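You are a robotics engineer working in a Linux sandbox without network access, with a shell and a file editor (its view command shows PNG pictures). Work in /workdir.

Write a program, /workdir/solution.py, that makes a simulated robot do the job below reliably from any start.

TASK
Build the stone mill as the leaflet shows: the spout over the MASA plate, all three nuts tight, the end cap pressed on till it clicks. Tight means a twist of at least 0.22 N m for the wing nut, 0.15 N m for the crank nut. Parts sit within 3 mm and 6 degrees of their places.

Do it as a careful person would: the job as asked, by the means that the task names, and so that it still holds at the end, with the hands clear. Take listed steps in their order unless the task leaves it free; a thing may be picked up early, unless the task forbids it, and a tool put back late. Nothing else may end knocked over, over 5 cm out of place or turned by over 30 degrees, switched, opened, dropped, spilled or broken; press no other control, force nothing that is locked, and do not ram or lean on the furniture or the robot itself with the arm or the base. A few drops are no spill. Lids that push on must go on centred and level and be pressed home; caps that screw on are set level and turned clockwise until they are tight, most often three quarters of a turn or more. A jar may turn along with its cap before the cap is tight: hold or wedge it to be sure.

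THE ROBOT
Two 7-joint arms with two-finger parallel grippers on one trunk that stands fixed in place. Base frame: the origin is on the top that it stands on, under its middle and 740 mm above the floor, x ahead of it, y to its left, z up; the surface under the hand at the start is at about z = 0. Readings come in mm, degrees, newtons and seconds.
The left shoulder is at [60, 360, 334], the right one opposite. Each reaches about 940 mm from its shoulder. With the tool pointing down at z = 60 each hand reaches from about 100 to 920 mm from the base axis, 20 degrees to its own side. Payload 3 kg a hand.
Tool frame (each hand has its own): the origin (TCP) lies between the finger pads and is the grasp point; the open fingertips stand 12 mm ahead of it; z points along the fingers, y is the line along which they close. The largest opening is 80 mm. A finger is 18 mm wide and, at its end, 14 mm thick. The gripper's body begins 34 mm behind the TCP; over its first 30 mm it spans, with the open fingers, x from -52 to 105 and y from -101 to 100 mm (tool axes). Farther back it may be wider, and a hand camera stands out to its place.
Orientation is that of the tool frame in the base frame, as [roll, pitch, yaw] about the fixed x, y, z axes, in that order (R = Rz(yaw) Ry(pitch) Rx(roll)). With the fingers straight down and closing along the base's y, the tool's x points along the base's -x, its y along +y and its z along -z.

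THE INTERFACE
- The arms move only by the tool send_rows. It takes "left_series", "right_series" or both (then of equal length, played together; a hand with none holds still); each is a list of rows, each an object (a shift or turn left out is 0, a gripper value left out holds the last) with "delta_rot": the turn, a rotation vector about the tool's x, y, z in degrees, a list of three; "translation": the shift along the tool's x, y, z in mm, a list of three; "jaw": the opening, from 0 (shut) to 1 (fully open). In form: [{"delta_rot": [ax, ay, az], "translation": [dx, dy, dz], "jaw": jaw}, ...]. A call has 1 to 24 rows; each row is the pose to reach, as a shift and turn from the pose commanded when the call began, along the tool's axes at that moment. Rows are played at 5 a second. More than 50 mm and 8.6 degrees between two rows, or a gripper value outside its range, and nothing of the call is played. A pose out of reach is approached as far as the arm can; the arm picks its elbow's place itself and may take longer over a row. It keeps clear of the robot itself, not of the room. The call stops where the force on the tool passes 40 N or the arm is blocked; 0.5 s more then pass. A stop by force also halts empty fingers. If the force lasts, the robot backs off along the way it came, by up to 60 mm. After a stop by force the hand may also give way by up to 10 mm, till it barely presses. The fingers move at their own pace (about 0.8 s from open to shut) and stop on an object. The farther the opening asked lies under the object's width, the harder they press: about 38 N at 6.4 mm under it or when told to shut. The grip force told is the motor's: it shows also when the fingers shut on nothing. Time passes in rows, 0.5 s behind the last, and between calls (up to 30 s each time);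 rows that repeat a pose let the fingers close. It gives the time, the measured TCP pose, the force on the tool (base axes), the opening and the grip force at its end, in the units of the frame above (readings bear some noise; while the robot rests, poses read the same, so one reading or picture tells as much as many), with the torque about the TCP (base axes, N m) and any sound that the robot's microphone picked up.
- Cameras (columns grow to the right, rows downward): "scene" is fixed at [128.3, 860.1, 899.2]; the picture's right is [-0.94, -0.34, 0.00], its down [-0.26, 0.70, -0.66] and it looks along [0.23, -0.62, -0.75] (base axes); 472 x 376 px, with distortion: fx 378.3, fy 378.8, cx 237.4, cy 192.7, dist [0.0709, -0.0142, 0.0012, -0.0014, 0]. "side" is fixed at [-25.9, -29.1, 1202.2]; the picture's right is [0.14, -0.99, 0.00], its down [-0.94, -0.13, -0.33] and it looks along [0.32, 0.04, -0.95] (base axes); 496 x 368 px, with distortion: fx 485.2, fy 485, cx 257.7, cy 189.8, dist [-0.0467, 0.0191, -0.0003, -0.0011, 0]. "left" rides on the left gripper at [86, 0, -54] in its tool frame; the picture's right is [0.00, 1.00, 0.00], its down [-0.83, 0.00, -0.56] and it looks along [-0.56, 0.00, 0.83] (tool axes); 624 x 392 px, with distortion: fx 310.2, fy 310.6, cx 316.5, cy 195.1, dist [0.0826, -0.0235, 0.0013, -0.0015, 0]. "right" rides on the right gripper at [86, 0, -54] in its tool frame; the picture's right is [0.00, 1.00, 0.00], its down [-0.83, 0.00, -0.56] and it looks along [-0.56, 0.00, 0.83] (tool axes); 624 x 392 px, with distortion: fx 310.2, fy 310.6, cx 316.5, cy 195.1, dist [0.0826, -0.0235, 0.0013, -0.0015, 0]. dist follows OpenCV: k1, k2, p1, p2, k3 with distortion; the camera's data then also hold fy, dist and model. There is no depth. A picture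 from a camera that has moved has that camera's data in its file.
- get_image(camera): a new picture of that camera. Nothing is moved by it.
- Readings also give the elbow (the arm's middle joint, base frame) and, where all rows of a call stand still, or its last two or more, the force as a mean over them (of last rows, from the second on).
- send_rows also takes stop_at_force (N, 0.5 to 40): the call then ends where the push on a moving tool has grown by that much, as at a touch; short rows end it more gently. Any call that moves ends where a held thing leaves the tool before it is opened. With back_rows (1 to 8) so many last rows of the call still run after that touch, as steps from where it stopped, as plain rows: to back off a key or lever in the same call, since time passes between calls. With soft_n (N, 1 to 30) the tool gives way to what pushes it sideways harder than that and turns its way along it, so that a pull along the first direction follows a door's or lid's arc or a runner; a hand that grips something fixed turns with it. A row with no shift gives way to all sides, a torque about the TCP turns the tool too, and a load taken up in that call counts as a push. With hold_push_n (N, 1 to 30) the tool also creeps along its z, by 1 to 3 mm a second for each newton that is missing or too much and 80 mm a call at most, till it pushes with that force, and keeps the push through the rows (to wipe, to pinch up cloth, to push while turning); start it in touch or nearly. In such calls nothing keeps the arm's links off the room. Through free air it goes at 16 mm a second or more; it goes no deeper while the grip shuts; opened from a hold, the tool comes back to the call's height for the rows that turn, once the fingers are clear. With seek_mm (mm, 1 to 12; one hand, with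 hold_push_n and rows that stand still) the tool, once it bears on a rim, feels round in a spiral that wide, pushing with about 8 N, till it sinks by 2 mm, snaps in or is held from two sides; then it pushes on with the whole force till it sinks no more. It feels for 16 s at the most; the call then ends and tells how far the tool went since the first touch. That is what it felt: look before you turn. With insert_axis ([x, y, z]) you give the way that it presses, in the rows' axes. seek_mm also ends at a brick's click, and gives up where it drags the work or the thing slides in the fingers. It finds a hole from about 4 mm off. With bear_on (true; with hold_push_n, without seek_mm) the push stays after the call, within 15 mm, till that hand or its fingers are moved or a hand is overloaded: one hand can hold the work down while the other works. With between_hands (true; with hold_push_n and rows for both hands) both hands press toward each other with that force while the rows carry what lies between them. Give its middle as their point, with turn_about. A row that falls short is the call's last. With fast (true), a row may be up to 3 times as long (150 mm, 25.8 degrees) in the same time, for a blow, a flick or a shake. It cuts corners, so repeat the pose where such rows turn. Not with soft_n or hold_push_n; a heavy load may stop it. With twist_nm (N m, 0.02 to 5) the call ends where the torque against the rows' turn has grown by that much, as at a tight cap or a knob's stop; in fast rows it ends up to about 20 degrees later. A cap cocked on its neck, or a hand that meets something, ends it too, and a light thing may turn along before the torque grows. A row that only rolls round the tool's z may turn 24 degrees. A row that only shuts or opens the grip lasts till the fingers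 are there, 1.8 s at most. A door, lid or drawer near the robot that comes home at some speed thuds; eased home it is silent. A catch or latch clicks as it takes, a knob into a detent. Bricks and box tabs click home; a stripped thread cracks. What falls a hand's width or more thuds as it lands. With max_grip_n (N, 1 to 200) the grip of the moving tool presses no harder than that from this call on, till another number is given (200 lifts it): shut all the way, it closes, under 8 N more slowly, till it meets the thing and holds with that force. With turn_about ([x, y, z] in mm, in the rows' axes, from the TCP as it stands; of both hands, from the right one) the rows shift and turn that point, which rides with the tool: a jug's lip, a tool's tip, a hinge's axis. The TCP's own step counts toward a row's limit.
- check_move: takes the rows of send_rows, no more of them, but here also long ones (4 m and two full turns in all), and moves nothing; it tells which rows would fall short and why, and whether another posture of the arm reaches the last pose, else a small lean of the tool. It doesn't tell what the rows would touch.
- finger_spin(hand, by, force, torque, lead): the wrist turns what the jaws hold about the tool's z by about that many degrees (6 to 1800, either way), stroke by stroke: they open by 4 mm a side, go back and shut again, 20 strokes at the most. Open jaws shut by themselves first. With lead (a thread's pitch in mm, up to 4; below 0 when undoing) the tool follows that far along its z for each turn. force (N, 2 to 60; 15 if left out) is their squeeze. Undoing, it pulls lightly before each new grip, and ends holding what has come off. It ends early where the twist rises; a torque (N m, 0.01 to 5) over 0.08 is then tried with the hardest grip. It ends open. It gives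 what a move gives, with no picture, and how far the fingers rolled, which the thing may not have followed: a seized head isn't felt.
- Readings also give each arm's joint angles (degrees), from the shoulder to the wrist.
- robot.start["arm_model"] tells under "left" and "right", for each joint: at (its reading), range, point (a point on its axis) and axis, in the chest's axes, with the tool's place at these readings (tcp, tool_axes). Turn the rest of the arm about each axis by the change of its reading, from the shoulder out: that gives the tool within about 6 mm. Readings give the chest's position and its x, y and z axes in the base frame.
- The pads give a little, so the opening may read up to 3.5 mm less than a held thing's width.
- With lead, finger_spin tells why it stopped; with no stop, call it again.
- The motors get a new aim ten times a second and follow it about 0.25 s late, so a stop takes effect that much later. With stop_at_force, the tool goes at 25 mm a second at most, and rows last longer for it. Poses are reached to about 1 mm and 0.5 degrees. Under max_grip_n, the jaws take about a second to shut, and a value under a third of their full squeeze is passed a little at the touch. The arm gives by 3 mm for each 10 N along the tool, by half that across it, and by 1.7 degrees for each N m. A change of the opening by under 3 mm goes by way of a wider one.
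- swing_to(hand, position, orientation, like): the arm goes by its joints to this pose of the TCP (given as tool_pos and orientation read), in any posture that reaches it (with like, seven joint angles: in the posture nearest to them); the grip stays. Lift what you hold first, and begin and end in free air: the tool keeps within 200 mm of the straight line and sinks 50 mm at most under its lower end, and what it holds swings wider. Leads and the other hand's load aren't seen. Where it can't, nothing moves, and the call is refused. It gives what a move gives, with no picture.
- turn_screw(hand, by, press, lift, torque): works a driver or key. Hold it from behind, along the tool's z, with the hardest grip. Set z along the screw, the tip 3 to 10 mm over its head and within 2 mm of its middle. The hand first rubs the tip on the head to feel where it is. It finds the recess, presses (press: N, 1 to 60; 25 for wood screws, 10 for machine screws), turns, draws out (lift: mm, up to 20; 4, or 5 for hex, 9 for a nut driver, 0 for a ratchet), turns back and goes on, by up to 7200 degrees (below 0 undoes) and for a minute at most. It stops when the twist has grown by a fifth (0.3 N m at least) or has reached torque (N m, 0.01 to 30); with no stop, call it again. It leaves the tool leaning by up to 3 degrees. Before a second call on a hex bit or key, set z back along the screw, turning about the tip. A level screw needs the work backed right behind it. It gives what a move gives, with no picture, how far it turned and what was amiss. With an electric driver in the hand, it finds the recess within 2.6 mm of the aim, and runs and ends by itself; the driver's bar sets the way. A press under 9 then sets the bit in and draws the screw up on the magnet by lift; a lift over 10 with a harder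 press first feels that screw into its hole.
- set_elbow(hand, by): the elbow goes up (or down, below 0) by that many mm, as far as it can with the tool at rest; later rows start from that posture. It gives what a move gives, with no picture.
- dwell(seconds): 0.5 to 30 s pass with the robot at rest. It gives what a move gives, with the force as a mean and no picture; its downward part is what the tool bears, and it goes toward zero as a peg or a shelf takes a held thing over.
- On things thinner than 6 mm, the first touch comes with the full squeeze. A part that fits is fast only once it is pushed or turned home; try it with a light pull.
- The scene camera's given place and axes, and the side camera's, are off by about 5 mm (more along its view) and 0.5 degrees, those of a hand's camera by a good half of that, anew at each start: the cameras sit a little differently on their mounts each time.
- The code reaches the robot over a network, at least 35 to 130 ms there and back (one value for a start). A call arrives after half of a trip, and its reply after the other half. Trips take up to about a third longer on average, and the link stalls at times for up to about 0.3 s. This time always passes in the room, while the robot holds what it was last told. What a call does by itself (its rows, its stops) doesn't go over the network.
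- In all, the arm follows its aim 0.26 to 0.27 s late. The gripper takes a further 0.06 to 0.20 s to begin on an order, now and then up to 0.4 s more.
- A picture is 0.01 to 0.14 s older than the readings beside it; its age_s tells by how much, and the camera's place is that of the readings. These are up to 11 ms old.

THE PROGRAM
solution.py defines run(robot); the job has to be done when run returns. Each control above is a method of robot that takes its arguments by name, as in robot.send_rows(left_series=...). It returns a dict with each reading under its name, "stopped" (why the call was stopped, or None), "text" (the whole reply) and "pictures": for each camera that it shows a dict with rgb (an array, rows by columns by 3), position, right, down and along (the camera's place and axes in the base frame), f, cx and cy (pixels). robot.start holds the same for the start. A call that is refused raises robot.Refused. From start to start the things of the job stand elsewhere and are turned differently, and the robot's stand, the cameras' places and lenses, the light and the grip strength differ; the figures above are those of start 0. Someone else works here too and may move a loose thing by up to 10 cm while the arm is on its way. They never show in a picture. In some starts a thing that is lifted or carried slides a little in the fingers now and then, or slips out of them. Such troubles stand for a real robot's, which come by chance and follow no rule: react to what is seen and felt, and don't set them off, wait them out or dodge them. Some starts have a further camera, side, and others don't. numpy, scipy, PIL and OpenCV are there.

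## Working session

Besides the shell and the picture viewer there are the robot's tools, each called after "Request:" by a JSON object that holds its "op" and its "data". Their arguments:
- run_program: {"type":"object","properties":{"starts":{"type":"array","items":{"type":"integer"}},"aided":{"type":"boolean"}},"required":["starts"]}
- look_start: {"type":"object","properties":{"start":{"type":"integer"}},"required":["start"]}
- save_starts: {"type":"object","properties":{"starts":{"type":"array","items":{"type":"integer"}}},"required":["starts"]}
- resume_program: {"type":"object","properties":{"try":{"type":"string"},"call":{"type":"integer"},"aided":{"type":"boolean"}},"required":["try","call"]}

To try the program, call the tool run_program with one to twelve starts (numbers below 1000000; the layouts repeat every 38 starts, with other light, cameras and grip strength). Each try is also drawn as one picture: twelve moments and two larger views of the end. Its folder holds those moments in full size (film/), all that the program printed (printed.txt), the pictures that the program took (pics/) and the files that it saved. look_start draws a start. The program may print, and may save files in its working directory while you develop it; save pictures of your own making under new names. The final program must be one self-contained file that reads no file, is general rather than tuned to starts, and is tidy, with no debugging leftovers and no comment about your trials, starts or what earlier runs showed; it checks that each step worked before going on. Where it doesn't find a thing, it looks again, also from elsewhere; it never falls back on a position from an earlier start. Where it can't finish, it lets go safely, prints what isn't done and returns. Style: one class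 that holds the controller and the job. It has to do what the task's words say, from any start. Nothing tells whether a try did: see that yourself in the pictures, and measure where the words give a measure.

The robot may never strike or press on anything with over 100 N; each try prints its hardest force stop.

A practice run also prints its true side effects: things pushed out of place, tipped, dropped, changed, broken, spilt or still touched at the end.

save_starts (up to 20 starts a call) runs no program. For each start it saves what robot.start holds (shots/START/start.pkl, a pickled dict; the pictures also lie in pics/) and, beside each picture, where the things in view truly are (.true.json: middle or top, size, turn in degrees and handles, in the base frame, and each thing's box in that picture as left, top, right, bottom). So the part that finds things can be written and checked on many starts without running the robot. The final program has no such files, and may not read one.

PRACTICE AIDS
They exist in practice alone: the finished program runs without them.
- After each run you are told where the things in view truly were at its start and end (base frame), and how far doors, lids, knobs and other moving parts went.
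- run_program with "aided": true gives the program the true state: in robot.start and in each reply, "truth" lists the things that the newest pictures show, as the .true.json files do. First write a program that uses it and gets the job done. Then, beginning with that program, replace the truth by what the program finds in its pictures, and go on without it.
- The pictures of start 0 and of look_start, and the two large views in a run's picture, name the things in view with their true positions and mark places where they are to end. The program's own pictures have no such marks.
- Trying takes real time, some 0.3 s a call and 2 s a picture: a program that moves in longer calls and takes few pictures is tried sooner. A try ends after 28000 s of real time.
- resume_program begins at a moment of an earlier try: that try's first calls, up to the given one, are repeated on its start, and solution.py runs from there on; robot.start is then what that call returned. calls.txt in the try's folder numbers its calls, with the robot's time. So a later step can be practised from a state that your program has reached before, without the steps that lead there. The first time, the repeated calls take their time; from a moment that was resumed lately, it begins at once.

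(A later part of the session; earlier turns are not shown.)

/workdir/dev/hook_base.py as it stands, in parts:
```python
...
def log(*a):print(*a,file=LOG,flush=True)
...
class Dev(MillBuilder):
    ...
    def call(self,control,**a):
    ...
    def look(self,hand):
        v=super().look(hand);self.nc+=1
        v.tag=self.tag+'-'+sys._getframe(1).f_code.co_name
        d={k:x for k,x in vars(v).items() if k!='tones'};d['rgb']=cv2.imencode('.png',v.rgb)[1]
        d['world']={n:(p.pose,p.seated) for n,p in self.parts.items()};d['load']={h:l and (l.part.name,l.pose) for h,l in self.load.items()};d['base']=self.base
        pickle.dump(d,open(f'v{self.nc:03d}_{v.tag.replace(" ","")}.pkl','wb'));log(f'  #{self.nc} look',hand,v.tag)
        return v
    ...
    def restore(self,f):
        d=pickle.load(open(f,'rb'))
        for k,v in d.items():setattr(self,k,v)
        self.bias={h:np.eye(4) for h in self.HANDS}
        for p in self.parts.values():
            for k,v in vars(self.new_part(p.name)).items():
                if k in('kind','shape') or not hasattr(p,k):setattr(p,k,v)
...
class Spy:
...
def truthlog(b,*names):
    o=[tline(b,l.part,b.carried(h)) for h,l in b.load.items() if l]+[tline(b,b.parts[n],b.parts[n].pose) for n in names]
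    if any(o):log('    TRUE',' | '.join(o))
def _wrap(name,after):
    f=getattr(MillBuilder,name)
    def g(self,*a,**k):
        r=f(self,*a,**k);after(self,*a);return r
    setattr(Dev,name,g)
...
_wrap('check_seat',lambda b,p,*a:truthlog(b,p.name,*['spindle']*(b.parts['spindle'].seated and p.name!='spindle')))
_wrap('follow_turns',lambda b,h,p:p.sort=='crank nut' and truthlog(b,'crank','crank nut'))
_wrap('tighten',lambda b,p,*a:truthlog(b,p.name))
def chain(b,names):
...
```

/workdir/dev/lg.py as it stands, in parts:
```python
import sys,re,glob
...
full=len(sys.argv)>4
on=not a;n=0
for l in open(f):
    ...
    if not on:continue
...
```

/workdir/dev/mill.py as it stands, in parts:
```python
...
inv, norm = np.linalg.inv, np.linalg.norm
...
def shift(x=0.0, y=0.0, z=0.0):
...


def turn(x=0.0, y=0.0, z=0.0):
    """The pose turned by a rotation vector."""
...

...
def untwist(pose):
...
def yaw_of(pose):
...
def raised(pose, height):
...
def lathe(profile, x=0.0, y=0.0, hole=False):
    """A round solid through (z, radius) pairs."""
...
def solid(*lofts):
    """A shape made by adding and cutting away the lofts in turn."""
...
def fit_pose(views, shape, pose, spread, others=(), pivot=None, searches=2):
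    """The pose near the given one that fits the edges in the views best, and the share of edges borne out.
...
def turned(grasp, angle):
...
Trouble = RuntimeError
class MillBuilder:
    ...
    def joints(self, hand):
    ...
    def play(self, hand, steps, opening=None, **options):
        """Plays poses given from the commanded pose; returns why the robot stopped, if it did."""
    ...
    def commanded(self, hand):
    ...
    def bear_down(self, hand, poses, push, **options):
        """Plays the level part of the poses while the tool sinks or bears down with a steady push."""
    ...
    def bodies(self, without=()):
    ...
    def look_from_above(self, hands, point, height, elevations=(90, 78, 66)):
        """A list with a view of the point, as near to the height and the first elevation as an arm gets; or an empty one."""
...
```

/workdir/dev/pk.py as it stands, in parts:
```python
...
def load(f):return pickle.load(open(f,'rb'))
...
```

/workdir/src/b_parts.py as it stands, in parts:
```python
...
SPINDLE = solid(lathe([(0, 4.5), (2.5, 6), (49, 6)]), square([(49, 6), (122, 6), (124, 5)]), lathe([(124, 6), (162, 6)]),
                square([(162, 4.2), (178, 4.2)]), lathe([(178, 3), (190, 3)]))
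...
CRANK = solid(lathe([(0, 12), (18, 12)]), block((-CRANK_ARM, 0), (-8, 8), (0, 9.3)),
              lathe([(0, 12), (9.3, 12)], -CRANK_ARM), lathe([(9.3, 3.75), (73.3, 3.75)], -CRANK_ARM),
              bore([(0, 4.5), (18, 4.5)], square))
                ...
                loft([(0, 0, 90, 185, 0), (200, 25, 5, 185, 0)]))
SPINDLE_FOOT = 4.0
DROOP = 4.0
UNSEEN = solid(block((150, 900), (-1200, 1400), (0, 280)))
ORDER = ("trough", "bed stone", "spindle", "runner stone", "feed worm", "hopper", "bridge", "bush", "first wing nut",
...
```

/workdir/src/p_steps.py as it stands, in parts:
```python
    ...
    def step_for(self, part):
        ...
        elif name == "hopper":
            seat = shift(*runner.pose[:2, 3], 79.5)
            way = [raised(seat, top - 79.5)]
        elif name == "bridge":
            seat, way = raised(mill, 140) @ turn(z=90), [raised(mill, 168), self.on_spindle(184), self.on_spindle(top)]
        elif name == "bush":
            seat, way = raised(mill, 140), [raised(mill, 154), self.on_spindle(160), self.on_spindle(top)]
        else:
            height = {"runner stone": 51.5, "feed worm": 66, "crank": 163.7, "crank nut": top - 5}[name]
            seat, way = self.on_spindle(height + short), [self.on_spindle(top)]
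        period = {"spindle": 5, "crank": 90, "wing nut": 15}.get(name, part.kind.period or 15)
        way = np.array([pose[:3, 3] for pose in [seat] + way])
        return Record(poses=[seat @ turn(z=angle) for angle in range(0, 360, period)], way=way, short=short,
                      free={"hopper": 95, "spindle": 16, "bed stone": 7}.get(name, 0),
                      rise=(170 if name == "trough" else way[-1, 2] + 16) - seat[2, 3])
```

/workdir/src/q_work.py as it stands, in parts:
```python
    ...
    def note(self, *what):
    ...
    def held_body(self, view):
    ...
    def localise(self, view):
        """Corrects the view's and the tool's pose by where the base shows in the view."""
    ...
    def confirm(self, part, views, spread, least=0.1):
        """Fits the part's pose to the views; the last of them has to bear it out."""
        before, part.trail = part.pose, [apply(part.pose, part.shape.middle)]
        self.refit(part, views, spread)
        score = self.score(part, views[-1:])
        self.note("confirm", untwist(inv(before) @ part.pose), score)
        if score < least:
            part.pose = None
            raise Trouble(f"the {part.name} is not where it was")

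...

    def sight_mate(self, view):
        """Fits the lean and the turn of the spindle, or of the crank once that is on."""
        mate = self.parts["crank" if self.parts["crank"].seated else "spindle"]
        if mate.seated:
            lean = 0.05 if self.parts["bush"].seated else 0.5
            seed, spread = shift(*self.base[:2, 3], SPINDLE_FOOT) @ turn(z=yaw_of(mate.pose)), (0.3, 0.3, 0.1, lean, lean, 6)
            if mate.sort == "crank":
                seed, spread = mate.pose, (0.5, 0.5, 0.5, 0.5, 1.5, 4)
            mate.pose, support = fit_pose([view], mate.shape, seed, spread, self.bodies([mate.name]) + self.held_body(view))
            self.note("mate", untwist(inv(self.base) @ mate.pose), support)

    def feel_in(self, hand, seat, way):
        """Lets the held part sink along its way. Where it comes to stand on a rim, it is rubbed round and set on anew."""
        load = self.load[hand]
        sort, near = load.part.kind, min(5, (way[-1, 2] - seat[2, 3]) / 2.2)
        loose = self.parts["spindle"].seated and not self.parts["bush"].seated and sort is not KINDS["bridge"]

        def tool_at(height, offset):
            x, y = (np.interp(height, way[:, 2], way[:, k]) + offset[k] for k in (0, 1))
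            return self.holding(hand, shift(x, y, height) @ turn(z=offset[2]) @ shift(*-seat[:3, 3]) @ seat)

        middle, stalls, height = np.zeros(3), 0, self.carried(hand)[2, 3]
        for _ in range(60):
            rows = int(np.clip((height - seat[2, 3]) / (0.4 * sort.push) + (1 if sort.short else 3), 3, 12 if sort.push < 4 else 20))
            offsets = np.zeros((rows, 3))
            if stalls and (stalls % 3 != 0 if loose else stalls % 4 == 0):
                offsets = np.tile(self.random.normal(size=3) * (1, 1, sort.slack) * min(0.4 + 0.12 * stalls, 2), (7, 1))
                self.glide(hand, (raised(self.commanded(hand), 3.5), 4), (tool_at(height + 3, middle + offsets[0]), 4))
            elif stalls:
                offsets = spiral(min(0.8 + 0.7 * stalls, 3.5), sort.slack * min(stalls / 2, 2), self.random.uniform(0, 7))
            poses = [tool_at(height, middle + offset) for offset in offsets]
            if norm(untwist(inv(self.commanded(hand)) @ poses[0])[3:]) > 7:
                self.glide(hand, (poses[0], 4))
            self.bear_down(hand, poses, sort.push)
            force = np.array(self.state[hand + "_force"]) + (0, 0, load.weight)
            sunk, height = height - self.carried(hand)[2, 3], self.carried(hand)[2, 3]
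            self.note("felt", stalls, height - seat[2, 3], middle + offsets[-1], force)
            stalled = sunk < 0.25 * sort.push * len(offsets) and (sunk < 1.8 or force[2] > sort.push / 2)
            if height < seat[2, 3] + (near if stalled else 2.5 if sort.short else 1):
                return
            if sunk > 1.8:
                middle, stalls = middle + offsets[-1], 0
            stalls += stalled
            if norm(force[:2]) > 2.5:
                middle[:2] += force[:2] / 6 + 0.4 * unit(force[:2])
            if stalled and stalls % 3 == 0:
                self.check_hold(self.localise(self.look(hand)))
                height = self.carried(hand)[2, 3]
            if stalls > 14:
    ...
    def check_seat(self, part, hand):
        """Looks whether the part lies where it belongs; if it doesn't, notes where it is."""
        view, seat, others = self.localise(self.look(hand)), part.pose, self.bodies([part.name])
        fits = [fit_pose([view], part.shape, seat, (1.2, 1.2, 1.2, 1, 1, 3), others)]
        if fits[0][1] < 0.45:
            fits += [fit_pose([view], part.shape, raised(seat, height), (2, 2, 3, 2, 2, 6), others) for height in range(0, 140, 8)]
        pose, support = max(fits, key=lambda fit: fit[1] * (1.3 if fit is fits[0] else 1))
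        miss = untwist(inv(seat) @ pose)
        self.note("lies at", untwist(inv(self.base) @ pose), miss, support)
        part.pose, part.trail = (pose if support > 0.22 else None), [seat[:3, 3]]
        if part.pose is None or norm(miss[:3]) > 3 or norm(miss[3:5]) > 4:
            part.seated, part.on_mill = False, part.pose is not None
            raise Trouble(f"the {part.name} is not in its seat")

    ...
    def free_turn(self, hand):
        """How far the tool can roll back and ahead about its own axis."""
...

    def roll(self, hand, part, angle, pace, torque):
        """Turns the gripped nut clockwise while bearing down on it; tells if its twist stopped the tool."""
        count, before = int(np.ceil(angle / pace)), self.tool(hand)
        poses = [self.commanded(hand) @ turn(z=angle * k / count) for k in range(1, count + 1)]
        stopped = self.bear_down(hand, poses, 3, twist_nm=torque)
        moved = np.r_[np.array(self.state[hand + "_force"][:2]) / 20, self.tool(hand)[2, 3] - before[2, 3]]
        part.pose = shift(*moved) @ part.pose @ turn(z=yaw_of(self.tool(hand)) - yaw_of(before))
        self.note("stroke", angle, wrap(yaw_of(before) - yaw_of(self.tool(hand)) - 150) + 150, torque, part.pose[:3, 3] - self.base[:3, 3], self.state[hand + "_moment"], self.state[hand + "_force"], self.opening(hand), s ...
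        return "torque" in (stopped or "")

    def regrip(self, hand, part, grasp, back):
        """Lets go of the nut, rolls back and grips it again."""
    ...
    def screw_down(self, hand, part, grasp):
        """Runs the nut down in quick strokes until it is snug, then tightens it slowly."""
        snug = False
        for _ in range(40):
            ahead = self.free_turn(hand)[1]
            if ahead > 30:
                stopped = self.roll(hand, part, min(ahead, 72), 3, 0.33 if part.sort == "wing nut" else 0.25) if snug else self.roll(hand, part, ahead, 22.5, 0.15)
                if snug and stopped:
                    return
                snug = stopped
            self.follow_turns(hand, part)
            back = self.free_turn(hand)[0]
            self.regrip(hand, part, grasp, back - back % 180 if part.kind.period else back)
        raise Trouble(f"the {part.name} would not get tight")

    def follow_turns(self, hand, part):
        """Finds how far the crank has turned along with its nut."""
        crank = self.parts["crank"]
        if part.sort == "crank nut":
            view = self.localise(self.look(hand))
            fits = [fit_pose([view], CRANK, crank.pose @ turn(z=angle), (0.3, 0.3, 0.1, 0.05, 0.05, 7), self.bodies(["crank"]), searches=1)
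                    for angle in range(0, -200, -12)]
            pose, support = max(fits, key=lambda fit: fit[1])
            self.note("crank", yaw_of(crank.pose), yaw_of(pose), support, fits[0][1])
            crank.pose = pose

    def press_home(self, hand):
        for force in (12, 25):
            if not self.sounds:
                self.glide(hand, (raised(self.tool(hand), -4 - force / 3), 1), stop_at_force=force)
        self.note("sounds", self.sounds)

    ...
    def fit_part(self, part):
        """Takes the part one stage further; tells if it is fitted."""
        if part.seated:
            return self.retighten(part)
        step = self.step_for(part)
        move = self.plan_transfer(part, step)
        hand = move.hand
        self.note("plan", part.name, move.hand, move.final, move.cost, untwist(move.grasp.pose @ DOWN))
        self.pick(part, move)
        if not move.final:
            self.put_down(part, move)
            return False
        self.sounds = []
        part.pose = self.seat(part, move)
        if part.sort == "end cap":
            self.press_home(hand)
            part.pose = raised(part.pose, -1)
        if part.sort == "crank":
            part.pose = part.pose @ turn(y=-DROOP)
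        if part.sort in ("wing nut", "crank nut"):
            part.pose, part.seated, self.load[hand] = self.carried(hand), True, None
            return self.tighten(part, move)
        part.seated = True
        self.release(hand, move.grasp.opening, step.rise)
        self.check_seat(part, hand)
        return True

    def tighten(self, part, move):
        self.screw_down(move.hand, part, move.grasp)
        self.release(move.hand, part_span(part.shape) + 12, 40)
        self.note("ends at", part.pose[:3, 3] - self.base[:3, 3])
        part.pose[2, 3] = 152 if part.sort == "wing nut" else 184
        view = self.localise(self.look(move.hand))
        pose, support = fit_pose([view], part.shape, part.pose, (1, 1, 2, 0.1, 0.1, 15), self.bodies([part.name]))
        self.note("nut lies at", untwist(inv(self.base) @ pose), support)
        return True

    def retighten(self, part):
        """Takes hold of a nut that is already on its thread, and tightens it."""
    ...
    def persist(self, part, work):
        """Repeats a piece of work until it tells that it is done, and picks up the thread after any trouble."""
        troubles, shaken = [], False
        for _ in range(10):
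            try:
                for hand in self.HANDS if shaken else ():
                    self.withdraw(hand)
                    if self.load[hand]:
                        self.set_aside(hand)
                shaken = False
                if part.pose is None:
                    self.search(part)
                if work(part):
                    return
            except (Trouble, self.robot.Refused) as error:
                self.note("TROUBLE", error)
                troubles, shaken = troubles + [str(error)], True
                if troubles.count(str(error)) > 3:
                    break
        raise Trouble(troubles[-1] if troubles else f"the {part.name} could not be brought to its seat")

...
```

View /workdir/runs/022_start1/film.png

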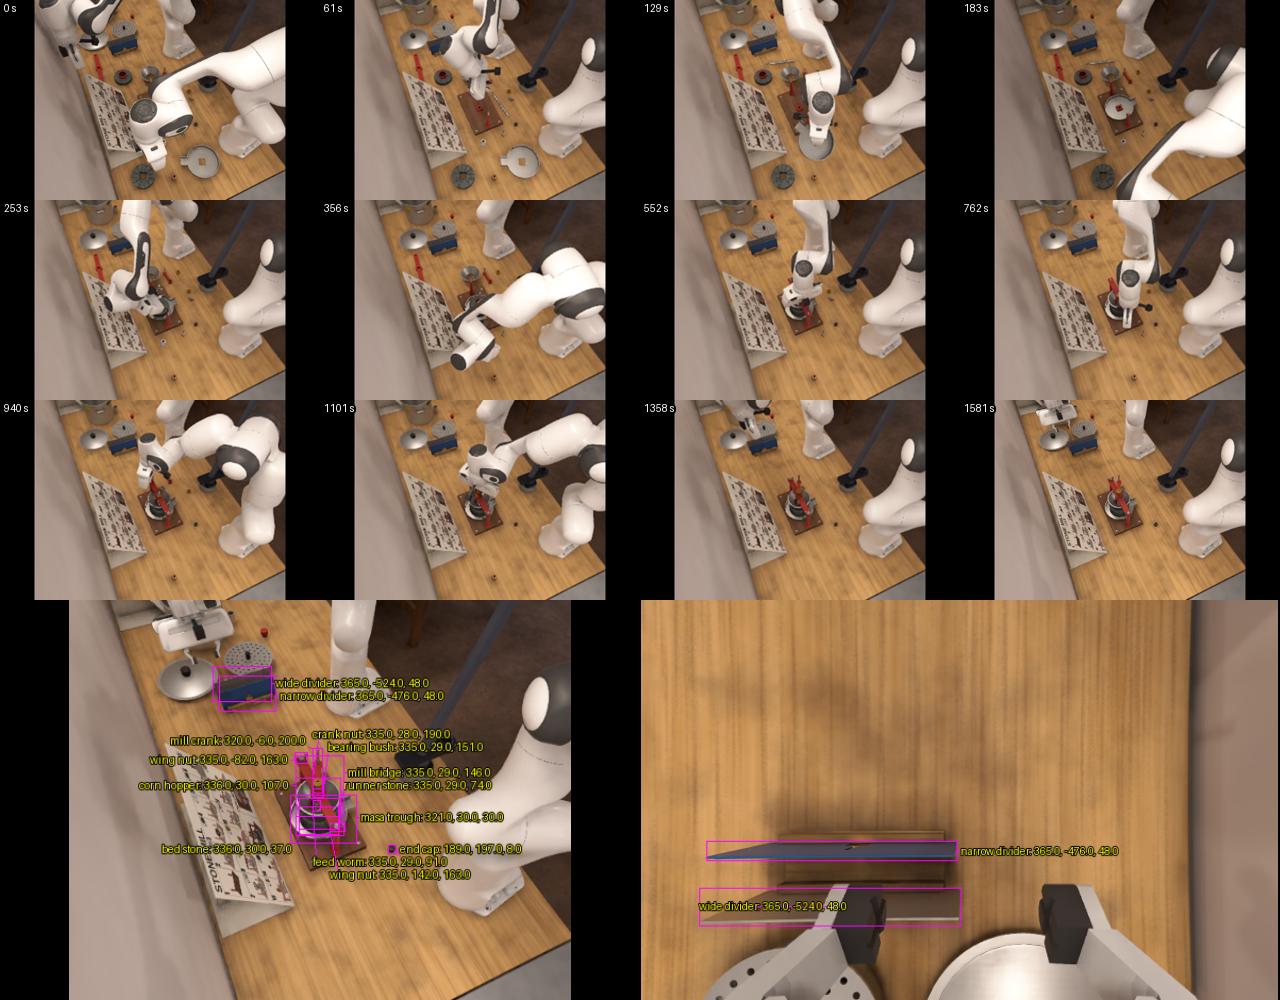

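```bash
cd /workdir && cat > dev/sub.py <<'E'
def sub(f,a,b,n=1):
    f='/workdir/src/'+f if '/' not in f else f
    s=open(f).read();assert s.count(a)>=1,(f,a);open(f,'w').write(s.replace(a,b) if n==0 else s.replace(a,b,n))
def cut(f,a,b,new=''):
    f='/workdir/src/'+f if '/' not in f else f
    s=open(f).read();i=s.index(a);j=s.index(b,i+1);open(f,'w').write(s[:i]+new+s[j:])
E
python3 - <<'E'
import sys;sys.path.insert(0,'dev')
from sub import *
q='q_work.py'
cut(q,'    def sight_mate','    def feel_in','''    def sight_mate(self, view):
        """Fits the lean and the turn of the spindle, or of the crank once that is on."""
        spindle, crank, held = self.parts["spindle"], self.parts["crank"], self.held_body(view)
        if crank.seated:
            pose, support = fit_pose([view], CRANK, crank.pose, (0.5, 0.5, 0.5, 0.5, 1, 3), self.bodies(["crank"]) + held)
            self.note("mate", untwist(inv(self.base) @ pose), support)
            if support > 0.15:
                self.place_crank(pose)
        elif spindle.seated:
            lean = 0.05 if self.parts["bush"].seated else 0.5
            upright = shift(*self.base[:2, 3], SPINDLE_FOOT) @ turn(z=yaw_of(spindle.pose))
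            spindle.pose, support = fit_pose([view], SPINDLE, upright, (0.3, 0.3, 0.1, lean, lean, 6), self.bodies(["spindle"]) + held)
            self.note("mate", untwist(inv(self.base) @ spindle.pose), support)

    def place_crank(self, pose):
        moved = pose @ inv(self.parts["crank"].pose)
        for part in (self.parts[name] for name in ("crank", "grip", "end cap")):
            if part.seated:
                part.pose = moved @ part.pose

    def find_crank(self):
        """Looks from above how far the crank has turned."""
        crank, hub = self.parts["crank"], raised(self.base, CRANK_FOOT)
        self.fixtures["unseen"] = (solid(lathe([(0, 95), (90, 95)])), hub)
        try:
            views = [self.localise(view) for view in self.look_from_above(self.HANDS, hub[:3, 3], 250, (86, 74, 62))]
        finally:
            del self.fixtures["unseen"]
        screens = self.bodies(["crank", "grip", "end cap"])
        fits = [fit_pose(views, CRANK, hub @ turn(z=angle), (0.3, 0.3, 0.5, 0.3, 2, 4), screens, searches=1) for angle in range(0, 360, 8)]
        pose, support = max(fits, key=lambda fit: fit[1])
        self.note("crank", untwist(inv(self.base) @ pose), yaw_of(crank.pose), yaw_of(pose), support, np.array([fit[1] for fit in fits]))
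        if support < 0.2:
            raise Trouble("the crank is not to be seen on the spindle")
        self.place_crank(pose)

''')
sub('p_steps.py','"crank": 163.7,','"crank": CRANK_FOOT,')
sub('b_parts.py','SPINDLE_FOOT = 4.0\nDROOP = 4.0\n','SPINDLE_FOOT, CRANK_FOOT = 4.0, 163.7\nDROOP = 4.0\n')
sub(q,'''            if height < seat[2, 3] + (near if stalled else 2.5 if sort.short else 1):
                return
''','''            if height - seat[2, 3] < (near if stalled else 2.5 if sort.short else -np.inf):
                return
            if height < seat[2, 3] - 4:
                raise Trouble(f"the {load.part.name} went past its seat")
''')
sub(q,'''        view, seat, others = self.localise(self.look(hand)), part.pose, self.bodies([part.name])
''','''        view = self.localise(self.look(hand))
        if part.sort in ("grip", "end cap"):
            self.sight_mate(view)
        seat, others = part.pose, self.bodies([part.name])
''')
cut(q,'    def follow_turns','    def press_home')
sub(q,'            self.follow_turns(hand, part)\n','')
sub(q,'''        if part.seated:
            return self.retighten(part)
''','''        if self.parts["crank"].seated and (part.sort != "crank nut" or part.seated):
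            self.find_crank()
        if part.seated:
            return self.retighten(part)
''')
sub(q,'part.pose[2, 3] = 152 if part.sort == "wing nut" else 184','part.pose[2, 3] = 152 if part.sort == "wing nut" else 182')
sub(q,'''        if score < least:
            part.pose = None''','''        if score < least and part.seated:
            part.pose = before
        elif score < least:
            part.pose = None''')
sub(q,'def roll(self, hand, part, angle, pace, torque):','def roll(self, hand, part, angle, pace, torque, push=3):')
sub(q,'poses, 3, twist_nm=torque','poses, push, twist_nm=torque')
sub(q,'if troubles.count(str(error)) > 3:','if troubles.count(str(error)) > (1 if part.pose is None and "nowhere" in str(error) else 3):')
sub('/workdir/dev/hook_base.py',"_wrap('follow_turns',lambda b,h,p:p.sort=='crank nut' and truthlog(b,'crank','crank nut'))","_wrap('find_crank',lambda b:truthlog(b,'crank','crank nut'))")
E
cat > dev/h12.py <<'E'
def _sd(self,hand,part,grasp):
    for _ in range(40):
        ahead=self.free_turn(hand)[1]
        if ahead>30 and self.roll(hand,part,ahead,22.5,0.15):break
        self.regrip(hand,part,grasp,self.free_turn(hand)[0])
    self.regrip(hand,part,grasp,self.free_turn(hand)[0])
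    def tl():self.look(hand);truthlog(self,'crank','crank nut')
    tl()
    for push,T in((3,.2),(3,.25),(3,.3),(25,.25),(25,.3),(25,.35),(25,.45),(3,None),(25,None)):
        j=self.joints(hand)[6]
        if j>85:
            self.play(hand,[np.eye(4)],40);self.play(hand,[turn(z=-20*k) for k in range(1,4)]+[turn(z=-60)],[40,40,40,0])
        if push>3:self.bear_down(hand,[self.commanded(hand)]*4,push)
        log('EXP',push,T)
        if T:self.roll(hand,part,30,3,T,push)
        else:
            self.bear_down(hand,[self.commanded(hand)@turn(z=3*k) for k in range(1,11)],push)
            M=[self.state[hand+'_moment'][2]]+[self.call('dwell',seconds=.5) and self.state[hand+'_moment'][2] for _ in range(0)]
            for _ in range(6):
                r=self.robot.dwell(seconds=.5);self.nc+=1;M.append(r[hand+'_moment'][2])
            log('M',M,r['text'][-300:].replace('\n',' '))
        tl()
Dev.screw_down=_sd
def run(robot):
    b=Dev(Spy(robot));b.restore('/workdir/runs/020_start1/ck_crank.pkl')
    c=b.parts['crank'];log(untwist(inv(b.base)@c.pose))
    c.pose=shift(*b.base[:2,3],163.7)@turn(z=yaw_of(c.pose))@turn(y=-4)
    chain(b,['crank nut','grip','end cap'])
    print('t',b.state['t'])
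E
sed -i 's/+\[self.call(.dwell.,seconds=.5) and self.state\[hand+._moment.\]\[2\] for _ in range(0)\]//' dev/h12.py; dev/mk.sh dev/h12.py; python3 dev/undef.py
```

```text
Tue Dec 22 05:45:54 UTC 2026
unknown attrs {'shape'}
```

Request:
{"op": "resume_program", "data": {"try": "020_start1", "call": 497, "aided": true}}

```text
start 1: the program ran to its end; ended at 1507 s after 207 calls; force stops 1, the hardest at 42 N; side effects: none; picture: runs/023_start1/film.png
truly, at the start (base frame, mm): masa trough middle [271.0, 383.0, 12.0], turned 66.0 degrees; bed stone middle [554.0, 335.0, 15.0], turned 154.0 degrees; mill spindle middle [210.0, 45.0, 6.0], turned 95.0 degrees; runner stone middle [450.0, -271.0, 22.0], turned -108.0 degrees; feed worm middle [400.0, 226.0, 25.0], turned -128.0 degrees; corn hopper middle [293.0, -200.0, 27.0], turned 174.0 degrees; mill bridge middle [568.0, -404.0, 6.0], turned 85.0 degrees; bearing bush middle [119.0, -163.0, 11.0], turned -79.0 degrees; mill crank middle [197.0, -157.0, 37.0], turned -87.0 degrees; crank grip middle [423.0, 402.0, 28.0], turned -129.0 degrees; wing nut middle [137.0, 46.0, 11.0], turned 134.0 degrees; wing nut middle [279.0, 220.0, 11.0], turned -118.0 degrees; crank nut middle [123.0, -8.0, 8.0], turned -14.0 degrees; end cap middle [189.0, 197.0, 8.0], turned -177.0 degrees; stone mill leaflet middle [589.0, 26.0, 133.0], turned -90.0 degrees
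truly, at the end (base frame, mm): masa trough middle [321.0, 31.0, 30.0], turned -91.0 degrees; bed stone middle [335.0, 30.0, 37.0], turned 87.0 degrees; mill spindle middle [335.0, 30.0, 99.0], turned -102.0 degrees; runner stone middle [335.0, 30.0, 74.0], turned -8.0 degrees; feed worm middle [335.0, 30.0, 91.0], turned -101.0 degrees; corn hopper middle [334.0, 29.0, 107.0], turned -77.0 degrees; mill bridge middle [334.0, 30.0, 146.0], turned 90.0 degrees; bearing bush middle [335.0, 29.0, 151.0], turned -48.0 degrees; mill crank middle [372.0, 20.0, 200.0], turned -14.0 degrees; crank grip middle [408.0, 11.0, 199.0], turned -179.0 degrees; wing nut middle [335.0, 142.0, 163.0], turned 150.0 degrees; wing nut middle [335.0, -82.0, 163.0], turned 1.0 degrees; crank nut middle [336.0, 29.0, 190.0], turned 99.0 degrees; end cap middle [189.0, 197.0, 8.0], turned -177.0 degrees
truly, parts that move: pink mailer right lid wing turns from 90 (shut) to 0 (open) degrees: 0 at the start, 0 to 0 on the way, 0 at the end
1201s the left arm fell short of its aim
1371s there is no free way for the right arm
1415s there is no free way for the right arm
1460s there is no free way for the right arm
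1507s there is no free way for the right arm
FAILED end cap there is no free way for the right arm
t 1507.0
```

```bash
cd /workdir; python3 dev/lg.py 023_start1 "stroke 120.0 " | grep -v "STOP\|drift\|swings" | cut -c1-420 | tail -n +6| head -100
```

```text
 stroke 120.0 120.6 0.15 [-0.08 -0.45 184.71] [0.04 0.05 0.0] [-0.8 0.4 2.9] 25.2 None
 stroke 120.0 120.0 0.15 [-0.03 -0.44 184.31] [0.02 0.04 0.02] [1.1 0.2 3.0] 25.2 None
 stroke 120.0 120.4 0.15 [-0.03 -0.44 184.01] [0.02 0.05 0.02] [0.0 -0.1 4.1] 25.2 None
 stroke 120.0 120.3 0.15 [-0.06 -0.37 183.51] [0.18 0.19 0.0] [-0.6 1.4 3.1] 25.2 None
 stroke 120.0 120.3 0.15 [-0.08 -0.33 183.11] [0.02 0.04 -0.01] [-0.5 0.9 2.9] 25.2 None
 stroke 120.0 120.2 0.15 [-0.04 -0.32 182.71] [0.02 0.02 -0.02] [0.9 0.1 3.9] 25.2 None
 stroke 120.0 120.0 0.15 [-0.06 -0.32 182.31] [0.08 0.18 0.02] [-0.4 0.1 1.3] 25.2 None
 stroke 120.0 120.5 0.15 [-0.07 -0.29 181.91] [0.09 0.08 0.0] [-0.2 0.5 3.8] 25.2 None
 stroke 120.0 119.6 0.15 [0.0 -0.14 181.41] [0.06 0.06 0.01] [1.4 3.1 0.6] 25.2 None
 stroke 120.0 120.2 0.15 [-0.0 -0.14 181.01] [0.08 0.11 -0.01] [-0.1 0.0 0.7] 25.2 None
 stroke 120.0 120.1 0.15 [-0.08 -0.1 180.71] [0.1 0.15 0.02] [-1.5 0.8 3.1] 25.2 None
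 stroke 120.0 73.8 0.15 [-0.11 -0.1 180.41] [0.02 0.01 0.01] [-0.6 0.0 -0.2] 25.2 stopped in row 5 (left hand): the torque grew by t
 TRUE crank: true-bel[-8. 1.1 1.9] @[-1. -38.4 200. ] yaw-92/99.7 tilt1/4.0 z[163.0 238.0] | crank nut: true-bel[0.2 -1.3 1.6] @[0. -1.4 190. ] yaw56/56.9 tilt1/0.2 z[182.0 199.0]
EXP 3 0.2
 stroke 30 23.4 0.2 [-0.11 -0.09 179.91] [-0.01 -0.01 0.0] [-0.1 0.1 0.6] 25.2 stopped in row 9 (left hand): the torque grew by t
 TRUE crank: true-bel[-16. 1.1 1.9] @[-9. -38.4 200. ] yaw-103/99.7 tilt1/4.0 z[162.0 238.0] | crank nut: true-bel[0.2 -1.3 2.1] @[0. -1.4 190. ] yaw45/33.5 tilt1/0.2 z[182.0 199.0]
EXP 3 0.25
 stroke 30 12.7 0.25 [-0.08 -0.11 180.11] [-0.02 -0.03 -0.02] [0.6 -0.3 0.3] 25.2 stopped in row 6 (left hand): the torque grew by t
 TRUE crank: true-bel[-22. 4.1 1.9] @[-15. -35.4 200. ] yaw-113/99.7 tilt1/4.0 z[163.0 238.0] | crank nut: true-bel[0.1 -1.3 1.9] @[0. -1.4 190. ] yaw33/20.8 tilt1/0.2 z[182.0 199.0]
EXP 3 0.3
 stroke 30 29.5 0.3 [-0.06 -0.05 180.11] [-0.04 0.07 0.16] [0.5 1.1 0.6] 25.2 None
 TRUE crank: true-bel[-36. 15.1 1.9] @[-29. -24.4 200. ] yaw-141/99.7 tilt1/4.0 z[163.0 238.0] | crank nut: true-bel[0.1 -1.4 1.9] @[0. -1.4 190. ] yaw3/-8.7 tilt1/0.2 z[182.0 199.0]
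EXP 25 0.25
 stroke 30 21.8 0.25 [-0.1 0.01 172.51] [0.02 -0.01 0.03] [-0.8 1.2 1.6] 25.6 stopped in row 8 (left hand): the torque grew by t
 TRUE crank: true-bel[-38. 18.1 1.9] @[-31. -21.4 200. ] yaw-148/99.7 tilt1/4.0 z[163.0 238.0] | crank nut: true-bel[0.1 -1.4 10.5] @[0. -1.4 191. ] yaw-7/-30.5 tilt1/0.2 z[182.0 199.0]
EXP 25 0.3
 stroke 30 3.8 0.3 [-0.09 0.08 172.61] [-0.08 0.0 0.01] [0.1 1.4 1.0] 25.8 stopped in row 3 (left hand): the torque grew by t
 TRUE crank: true-bel[-38. 19.1 1.9] @[-31. -20.4 200. ] yaw-151/99.7 tilt1/4.0 z[163.0 238.0] | crank nut: true-bel[1.1 -1.5 10.4] @[1. -1.4 191. ] yaw-9/-34.3 tilt1/0.2 z[182.0 199.0]
EXP 25 0.35
 stroke 30 4.0 0.35 [-0.18 0.16 172.71] [0.0 -0.02 0.01] [-1.8 1.7 2.3] 25.6 stopped in row 3 (left hand): the torque grew by t
 TRUE crank: true-bel[-39. 21.1 2.9] @[-32. -18.4 201. ] yaw-154/99.7 tilt1/4.0 z[163.0 238.0] | crank nut: true-bel[2.2 -1.6 10.3] @[2. -1.4 191. ] yaw-12/-38.3 tilt1/0.2 z[182.0 199.0]
EXP 25 0.45
 stroke 30 29.3 0.45 [-0.73 0.53 173.11] [-0.12 0.61 0.25] [-10.9 7.4 27.2] 25.7 None
 TRUE crank: true-bel[-42. 38.1 2.9] @[-35. -1.4 201. ] yaw-180/99.7 tilt1/4.0 z[163.0 238.0] | crank nut: true-bel[2.8 -1.9 8.9] @[2. -1.4 190. ] yaw-38/-67.6 tilt1/0.2 z[182.0 199.0]
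EXP 3 None
M [0.19 0.15 0.15 0.15 0.1 0.13 0.14] t: [0.01 -0.02 0.0] right_opening: 52.4 right_grip_force: 0.1 right_joint angles: [-64.8 -15.1 -0.1 115.1 -0.2 80.1 -1.3] right_elbow: [60.3 -357.7 662.2] chest position: [-0.1 0.1 334.0] chest axes: [[1.0 0.0 0.0] [0.0 1.0 0.0] [0.0 0.0 1.0]] 
 TRUE crank: true-bel[-37. 56.1 2.9] @[-30. 16.6 201. ] yaw150/99.7 tilt1/4.0 z[163.0 239.0] | crank nut: true-bel[2.8 -1.9 9.9] @[2. -1.4 191. ] yaw-68/-67.6 tilt1/0.2 z[182.0 199.0]
EXP 25 None
M [0.12 0.12 0.17 0.1 0.09 0.12 0.12] 0 0.01 0.02] right_opening: 52.4 right_grip_force: 0.0 right_joint angles: [-64.8 -15.1 -0.1 115.1 -0.2 80.1 -1.3] right_elbow: [60.3 -357.7 662.2] chest position: [-0.2 0.1 334.0] chest axes: [[1.0 0.0 0.0003] [0.0 1.0 0.0] [-0.0003 0.0 1.0]] 
 TRUE crank: true-bel[-28. 67.1 2.9] @[-21. 27.6 201. ] yaw128/99.7 tilt1/4.0 z[163.0 239.0] | crank nut: true-bel[2.8 -1.9 8.9] @[2. -1.4 190. ] yaw-98/-67.6 tilt1/0.2 z[182.0 199.0]
CHECKPOINT trouble1 595
 TROUBLE the left arm fell short of its aim
 crank [0.06 -0.03 163.63 0.06 -0.12 -53.79] 99.71 -53.83 0.59 [0.05 0.02 0.04 0.02 0.01 0.04 0.08 0.03 0.04 0.16 0.14 0.2 0.11 0.11 0.12 0.1 0.09 0.09 0.04 0.05 0.05 0.04 0.02 0.04 0.05 0.04 0.03 0.04 0.03 0.07 0.05 0.13 0.13 0.17 0.13 0.08 0.13 0.56 0.58 0.59 0.05 0.07 0.03 0.02 0.03]
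 TRUE crank: true-bel[1.2 -0.6 0.4] @[-21. 29.6 201. ] yaw128/-53.8 tilt0/0.1 z[163.0 238.0] | crank nut: true-bel[2.8 0.1 8.9] @[2. 0.6 190. ] yaw-98/-67.6 tilt0/0.2 z[182.0 199.0]
 confirm [0.06 2.83 -0.01 0.0 0.0 0.06] 0.0
 confirm [0.88 1.58 0.21 -0.0 0.0 0.0] 0.06
 stroke 112.0 16.5 0.15 [-0.73 0.49 172.81] [0.0 -0.05 -0.02] [0.0 -0.8 1.5] 24.9 stopped in row 2 (right hand): the torque grew by
 TRUE crank: true-bel[1.2 1.4 -0.6] @[-21. 31.6 200. ] yaw125/-53.8 tilt0/0.1 z[163.0 238.0] | crank nut: true-bel[0.8 1.1 9.2] @[0. 1.6 190. ] yaw-103/-84.1 tilt0/0.2 z[182.0 199.0]
EXP 3 0.2
 stroke 30 18.4 0.2 [-0.74 0.47 172.71] [0.01 -0.02 0.0] [-0.2 -0.4 0.4] 25.6 stopped in row 7 (right hand): the torque grew by
 TRUE crank: true-bel[12.2 6.4 -0.6] @[-10. 36.6 200. ] yaw107/-53.8 tilt0/0.1 z[163.0 238.0] | crank nut: true-bel[0.8 1.1 9.3] @[0. 1.6 190. ] yaw-121/-102.5 tilt0/0.2 z[182.0 198.0]
EXP 3 0.25
 stroke 30 29.7 0.25 [-0.75 0.56 172.71] [0.03 -0.03 0.17] [-0.2 1.7 0.9] 25.6 None
 TRUE crank: true-bel[30.2 7.4 -0.6] @[8. 37.6 200. ] yaw78/-53.8 tilt0/0.1 z[163.0 238.0] | crank nut: true-bel[0.8 0. 9.3] @[0. 0.6 190. ] yaw-151/-132.2 tilt0/0.2 z[182.0 198.0]
EXP 3 0.3
 stroke 30 29.8 0.3 [-0.74 0.54 172.71] [0.02 -0.04 0.16] [0.1 -0.3 3.4] 25.6 None
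 TRUE crank: true-bel[46.2 -1.6 0.4] @[24. 28.6 201. ] yaw48/-53.8 tilt0/0.1 z[163.0 238.0] | crank nut: true-bel[0.8 0. 9.3] @[0. 0.6 190. ] yaw180/-162.0 tilt0/0.2 z[182.0 198.0]
EXP 25 0.25
 stroke 30 20.0 0.25 [-0.74 0.49 170.21] [0.02 -0.05 0.04] [0.1 -1.0 1.1] 24.7 stopped in row 8 (right hand): the torque grew by
 TRUE crank: true-bel[48.2 -1.6 -0.6] @[26. 28.6 200. ] yaw47/-53.8 tilt0/0.1 z[163.0 238.0] | crank nut: true-bel[1.8 0.1 12.8] @[1. 0.6 191. ] yaw173/178.0 tilt0/0.2 z[182.0 199.0]
EXP 25 0.3
 stroke 30 7.9 0.3 [-0.78 0.46 169.92] [0.02 -0.04 -0.01] [-0.8 -0.7 1.8] 24.7 stopped in row 4 (right hand): the torque grew by
 TRUE crank: true-bel[49.2 -2.6 -0.6] @[27. 27.6 200. ] yaw45/-53.8 tilt1/0.1 z[163.0 238.0] | crank nut: true-bel[1.8 1.1 13.1] @[1. 1.6 191. ] yaw167/170.1 tilt1/0.2 z[182.0 199.0]
EXP 25 0.35
 stroke 30 29.1 0.35 [-0.77 0.44 169.72] [0.05 -0.07 0.06] [0.1 -0.4 2.5] 24.8 stopped in row 10 (right hand): the torque grew by
 TRUE crank: true-bel[56.2 -11.6 -0.6] @[34. 18.6 200. ] yaw28/-53.8 tilt1/0.1 z[162.0 238.0] | crank nut: true-bel[1.8 1.2 12.3] @[1. 1.6 190. ] yaw141/141.0 tilt0/0.2 z[182.0 198.0]
EXP 25 0.45
 stroke 30 29.6 0.45 [-0.49 0.05 160.62] [-0.32 0.01 0.3] [5.6 -7.8 24.6] 22.8 None
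 TRUE crank: true-bel[56.2 -13.6 -0.6] @[34. 16.6 200. ] yaw24/-53.8 tilt0/0.1 z[163.0 237.0] | crank nut: true-bel[0.5 1.5 21.4] @[0. 1.6 190. ] yaw137/111.4 tilt0/0.2 z[182.0 198.0]
EXP 3 None
M [0.31 0.28 0.28 0.21 0.25 0.22 0.25] 29 -0.01 0.25] right_opening: 23.1 right_grip_force: 23.9 right_joint angles: [48.6 2.9 5.5 141.8 -2.5 33.9 69.1] right_elbow: [119.2 -280.4 644.3] chest position: [-0.1 0.1 334.0] chest axes: [[1.0 0.0 0.0] [0.0 1.0 0.0001] [0.0 -0.0001 1.0]] 
 TRUE crank: true-bel[57.2 -30.6 0.4] @[35. -0.4 201. ] yaw-3/-53.8 tilt1/0.1 z[164.0 238.0] | crank nut: true-bel[-1.5 1.5 22.4] @[-2. 1.6 191. ] yaw110/111.4 tilt1/0.2 z[182.0 199.0]
EXP 25 None
M [0.05 0.0 0.0 0.03 0.02 0.01 0.06] nt: [-0.07 0.08 0.06] right_opening: 22.7 right_grip_force: 23.9 right_joint angles: [48.8 2.9 5.1 141.7 -2.5 34.5 81.3] right_elbow: [118.6 -281.0 644.2] chest position: [-0.1 0.1 334.0] chest axes: [[1.0 0.0 0.0] [0.0 1.0 0.0] [0.0 0.0 1.0]] 
 TRUE crank: true-bel[57.2 -38.6 0.4] @[35. -8.4 201. ] yaw-15/-53.8 tilt0/0.1 z[163.0 238.0] | crank nut: true-bel[-0.5 1.5 21.4] @[-1. 1.6 190. ] yaw99/111.4 tilt0/0.2 z[182.0 199.0]
 ends at [-0.49 0.05 160.62]
 nut lies at [-0.89 -0.55 182.6 -0.17 -0.06 110.71] 0.61
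 TRUE crank nut: true-bel[0.5 0.5 0. ] @[0. 0.6 190. ] yaw99/111.4 tilt0/0.2 z[182.0 199.0]
CHECKPOINT crank nut 653
PART grip
 crank [-0.02 0.01 163.68 0.31 0.06 164.69] -53.83 164.66 0.59 [0.12 0.03 0.11 0.02 0.02 0.05 0.12 0.07 0.1 0.12 0.15 0.23 0.14 0.17 0.08 0.1 0.07 0.1 0.11 0.09 0.59 0.58 0.58 0.15 0.05 0.01 0.08 0.07 0.07 0.03 0.1 0.12 0.13 0.14 0.18 0.16 0.13 0.12 0.12 0.1 0.03 0.05 0.12 0.02 0.12]
 TRUE crank: true-bel[-0.3 0.5 0.5] @[36. -9.4 201. ] yaw-14/164.7 tilt0/0.2 z[163.0 238.0] | crank nut: true-bel[0.5 0.5 0. ] @[0. 0.6 190. ] yaw99/111.4 tilt0/0.2 z[182.0 199.0]
 plan grip left True 1.02 [0.0 0.0 42.35 -23.51 9.74 133.31]
 confirm [-0.69 0.18 0.0 -0.0 -0.0 -0.01] 0.4
 confirm [-0.13 -0.01 -0.09 -0.0 0.0 0.0] 0.27
 grasp [0.15 0.06 0.13 -0.21 -0.1 0.08] 0.43 25.1
 slid [-0.0 -0.01 -0.0 -0.0 0.03 -0.0] 0.52 0.52 0.43
 mate [-0.15 0.15 163.62 0.2 -0.05 165.6] 0.64
 TRUE grip: true-bel[-1. 0.4 1. ] @[73. -18.4 282. ] yaw180/179.6 tilt0/0.1 z[254.0 309.0] | crank: true-bel[-0.2 -0.2 0.5] @[36. -9.4 201. ] yaw-14/165.6 tilt0/0.1 z[163.0 238.0]
 slid [-0.01 -0.01 0.01 0.01 -0.0 0.0] 0.53 0.53 0.43
 mate [-0.29 0.27 163.56 0.24 -0.11 165.55] 0.68
 TRUE grip: true-bel[-1.5 -0.4 0. ] @[73. -20.4 274. ] yaw-179/-179.4 tilt0/0.4 z[247.0 302.0] | crank: true-bel[-0.1 -0.2 0.6] @[36. -9.4 201. ] yaw-14/165.5 tilt0/0.2 z[163.0 238.0]
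 felt 0 26.22 [0.0 0.0 0.0] [0.8 -0.3 0.6]
 felt 0 -1.68 [0.0 0.0 0.0] [0.8 0.3 6.0]
 felt 0 -1.68 [0.0 0.0 0.0] [1.8 -0.4 5.7]
 seated at [74.06 -18.61 171.35 -0.35 0.33 -179.25]
 mate [-0.32 0.22 163.54 0.38 0.01 166.14] 0.51
 TRUE crank: true-bel[0.8 -0.6 -0.4] @[37. -9.4 200. ] yaw-14/166.1 tilt0/0.3 z[163.0 238.0]
 lies at [73.2 -18.1 172.93 -0.69 0.1 -178.85] [-0.17 0.23 0.03 -0.04 -0.19 0.0] 0.67
 TRUE grip: true-bel[-0.4 -0.2 -1.4] @[73. -18.4 199. ] yaw-179/-178.9 tilt0/0.4 z[172.0 227.0] | spindle: true-bel[-0.1 0.6 0.8] @[0. 0.6 99. ] yaw-102/9.9 tilt0/0.0 z[4.0 195.0]
```

```bash
cd /workdir && python3 dev/lg.py 023_start1 "PART end cap" "trouble3" full | cut -c1-250 | head -40
```

```text
PART end cap
  (1 swings)
#683 look
 drift [0.0 0.0 0.0 0.0 0.0 0.0] 0.0
 crank [0.02 0.02 163.71 0.15 0.02 165.89] 166.1 165.85 0.49 [0.12 0.03 0.1 0.02 0.02 0.04 0.09 0.04 0.11 0.11 0.13 0.21 0.19 0.13 0.07 0.09 0.09 0.1 0.12 0.12 0.49 0.49 0.48 0.17 0.08 0.02 0.06 0.05 0.07 0.04 0.07 0.07 0.08 0.08 0.13 0.16 0.14 0.13 
 TRUE crank: true-bel[0.6 -0.3 -0.6] @[37. -9.4 200. ] yaw-14/165.8 tilt0/0.1 z[163.0 238.0] | crank nut: true-bel[1.5 -0.5 0. ] @[1. -0.4 190. ] yaw99/111.4 tilt0/0.2 z[182.0 199.0]
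 plan end cap right True 1.55 [0.0 0.0 14.0 -0.0 -0.0 -105.0]
 #684 1365.8 r n1 [0. 0. 0.][0. 0. 0.] -> [262.3 -793.0 467.9] [-179.9 0.1 84.8] F[-0.8 -0.5 1.3] M[-0.02 0.01 0.02] o30.0 g0.0 
  (2 swings)
CHECKPOINT trouble2 686
 TROUBLE there is no free way for the right arm
  (2 swings)
#689 look
 drift [0.0 0.0 0.0 0.0 0.0 0.0] 0.0
 crank [0.03 0.04 163.72 0.49 0.09 165.78] 165.85 165.75 0.52 [0.15 0.02 0.11 0.06 0.02 0.02 0.12 0.04 0.11 0.12 0.15 0.16 0.07 0.1 0.1 0.09 0.06 0.08 0.16 0.17 0.52 0.52 0.51 0.18 0.08 0.05 0.02 0.02 0.04 0.06 0.05 0.1 0.09 0.08 0.16 0.13 0.15 0.1 0
 TRUE crank: true-bel[0.4 -0.2 -0.5] @[37. -9.4 200. ] yaw-14/165.7 tilt0/0.3 z[163.0 238.0] | crank nut: true-bel[1.5 -0.5 0. ] @[1. -0.4 190. ] yaw99/111.4 tilt0/0.2 z[182.0 199.0]
 plan end cap right True 1.56 [0.0 0.0 14.0 -0.0 -0.0 -105.0]
 #690 1409.8 r n1 [0. 0. 0.][0. 0. 0.] -> [262.5 -792.9 467.8] [-179.9 0.1 84.8] F[0.5 -0.6 0.7] M[0.0 0.0 -0.02] o30.0 g0.1 
```

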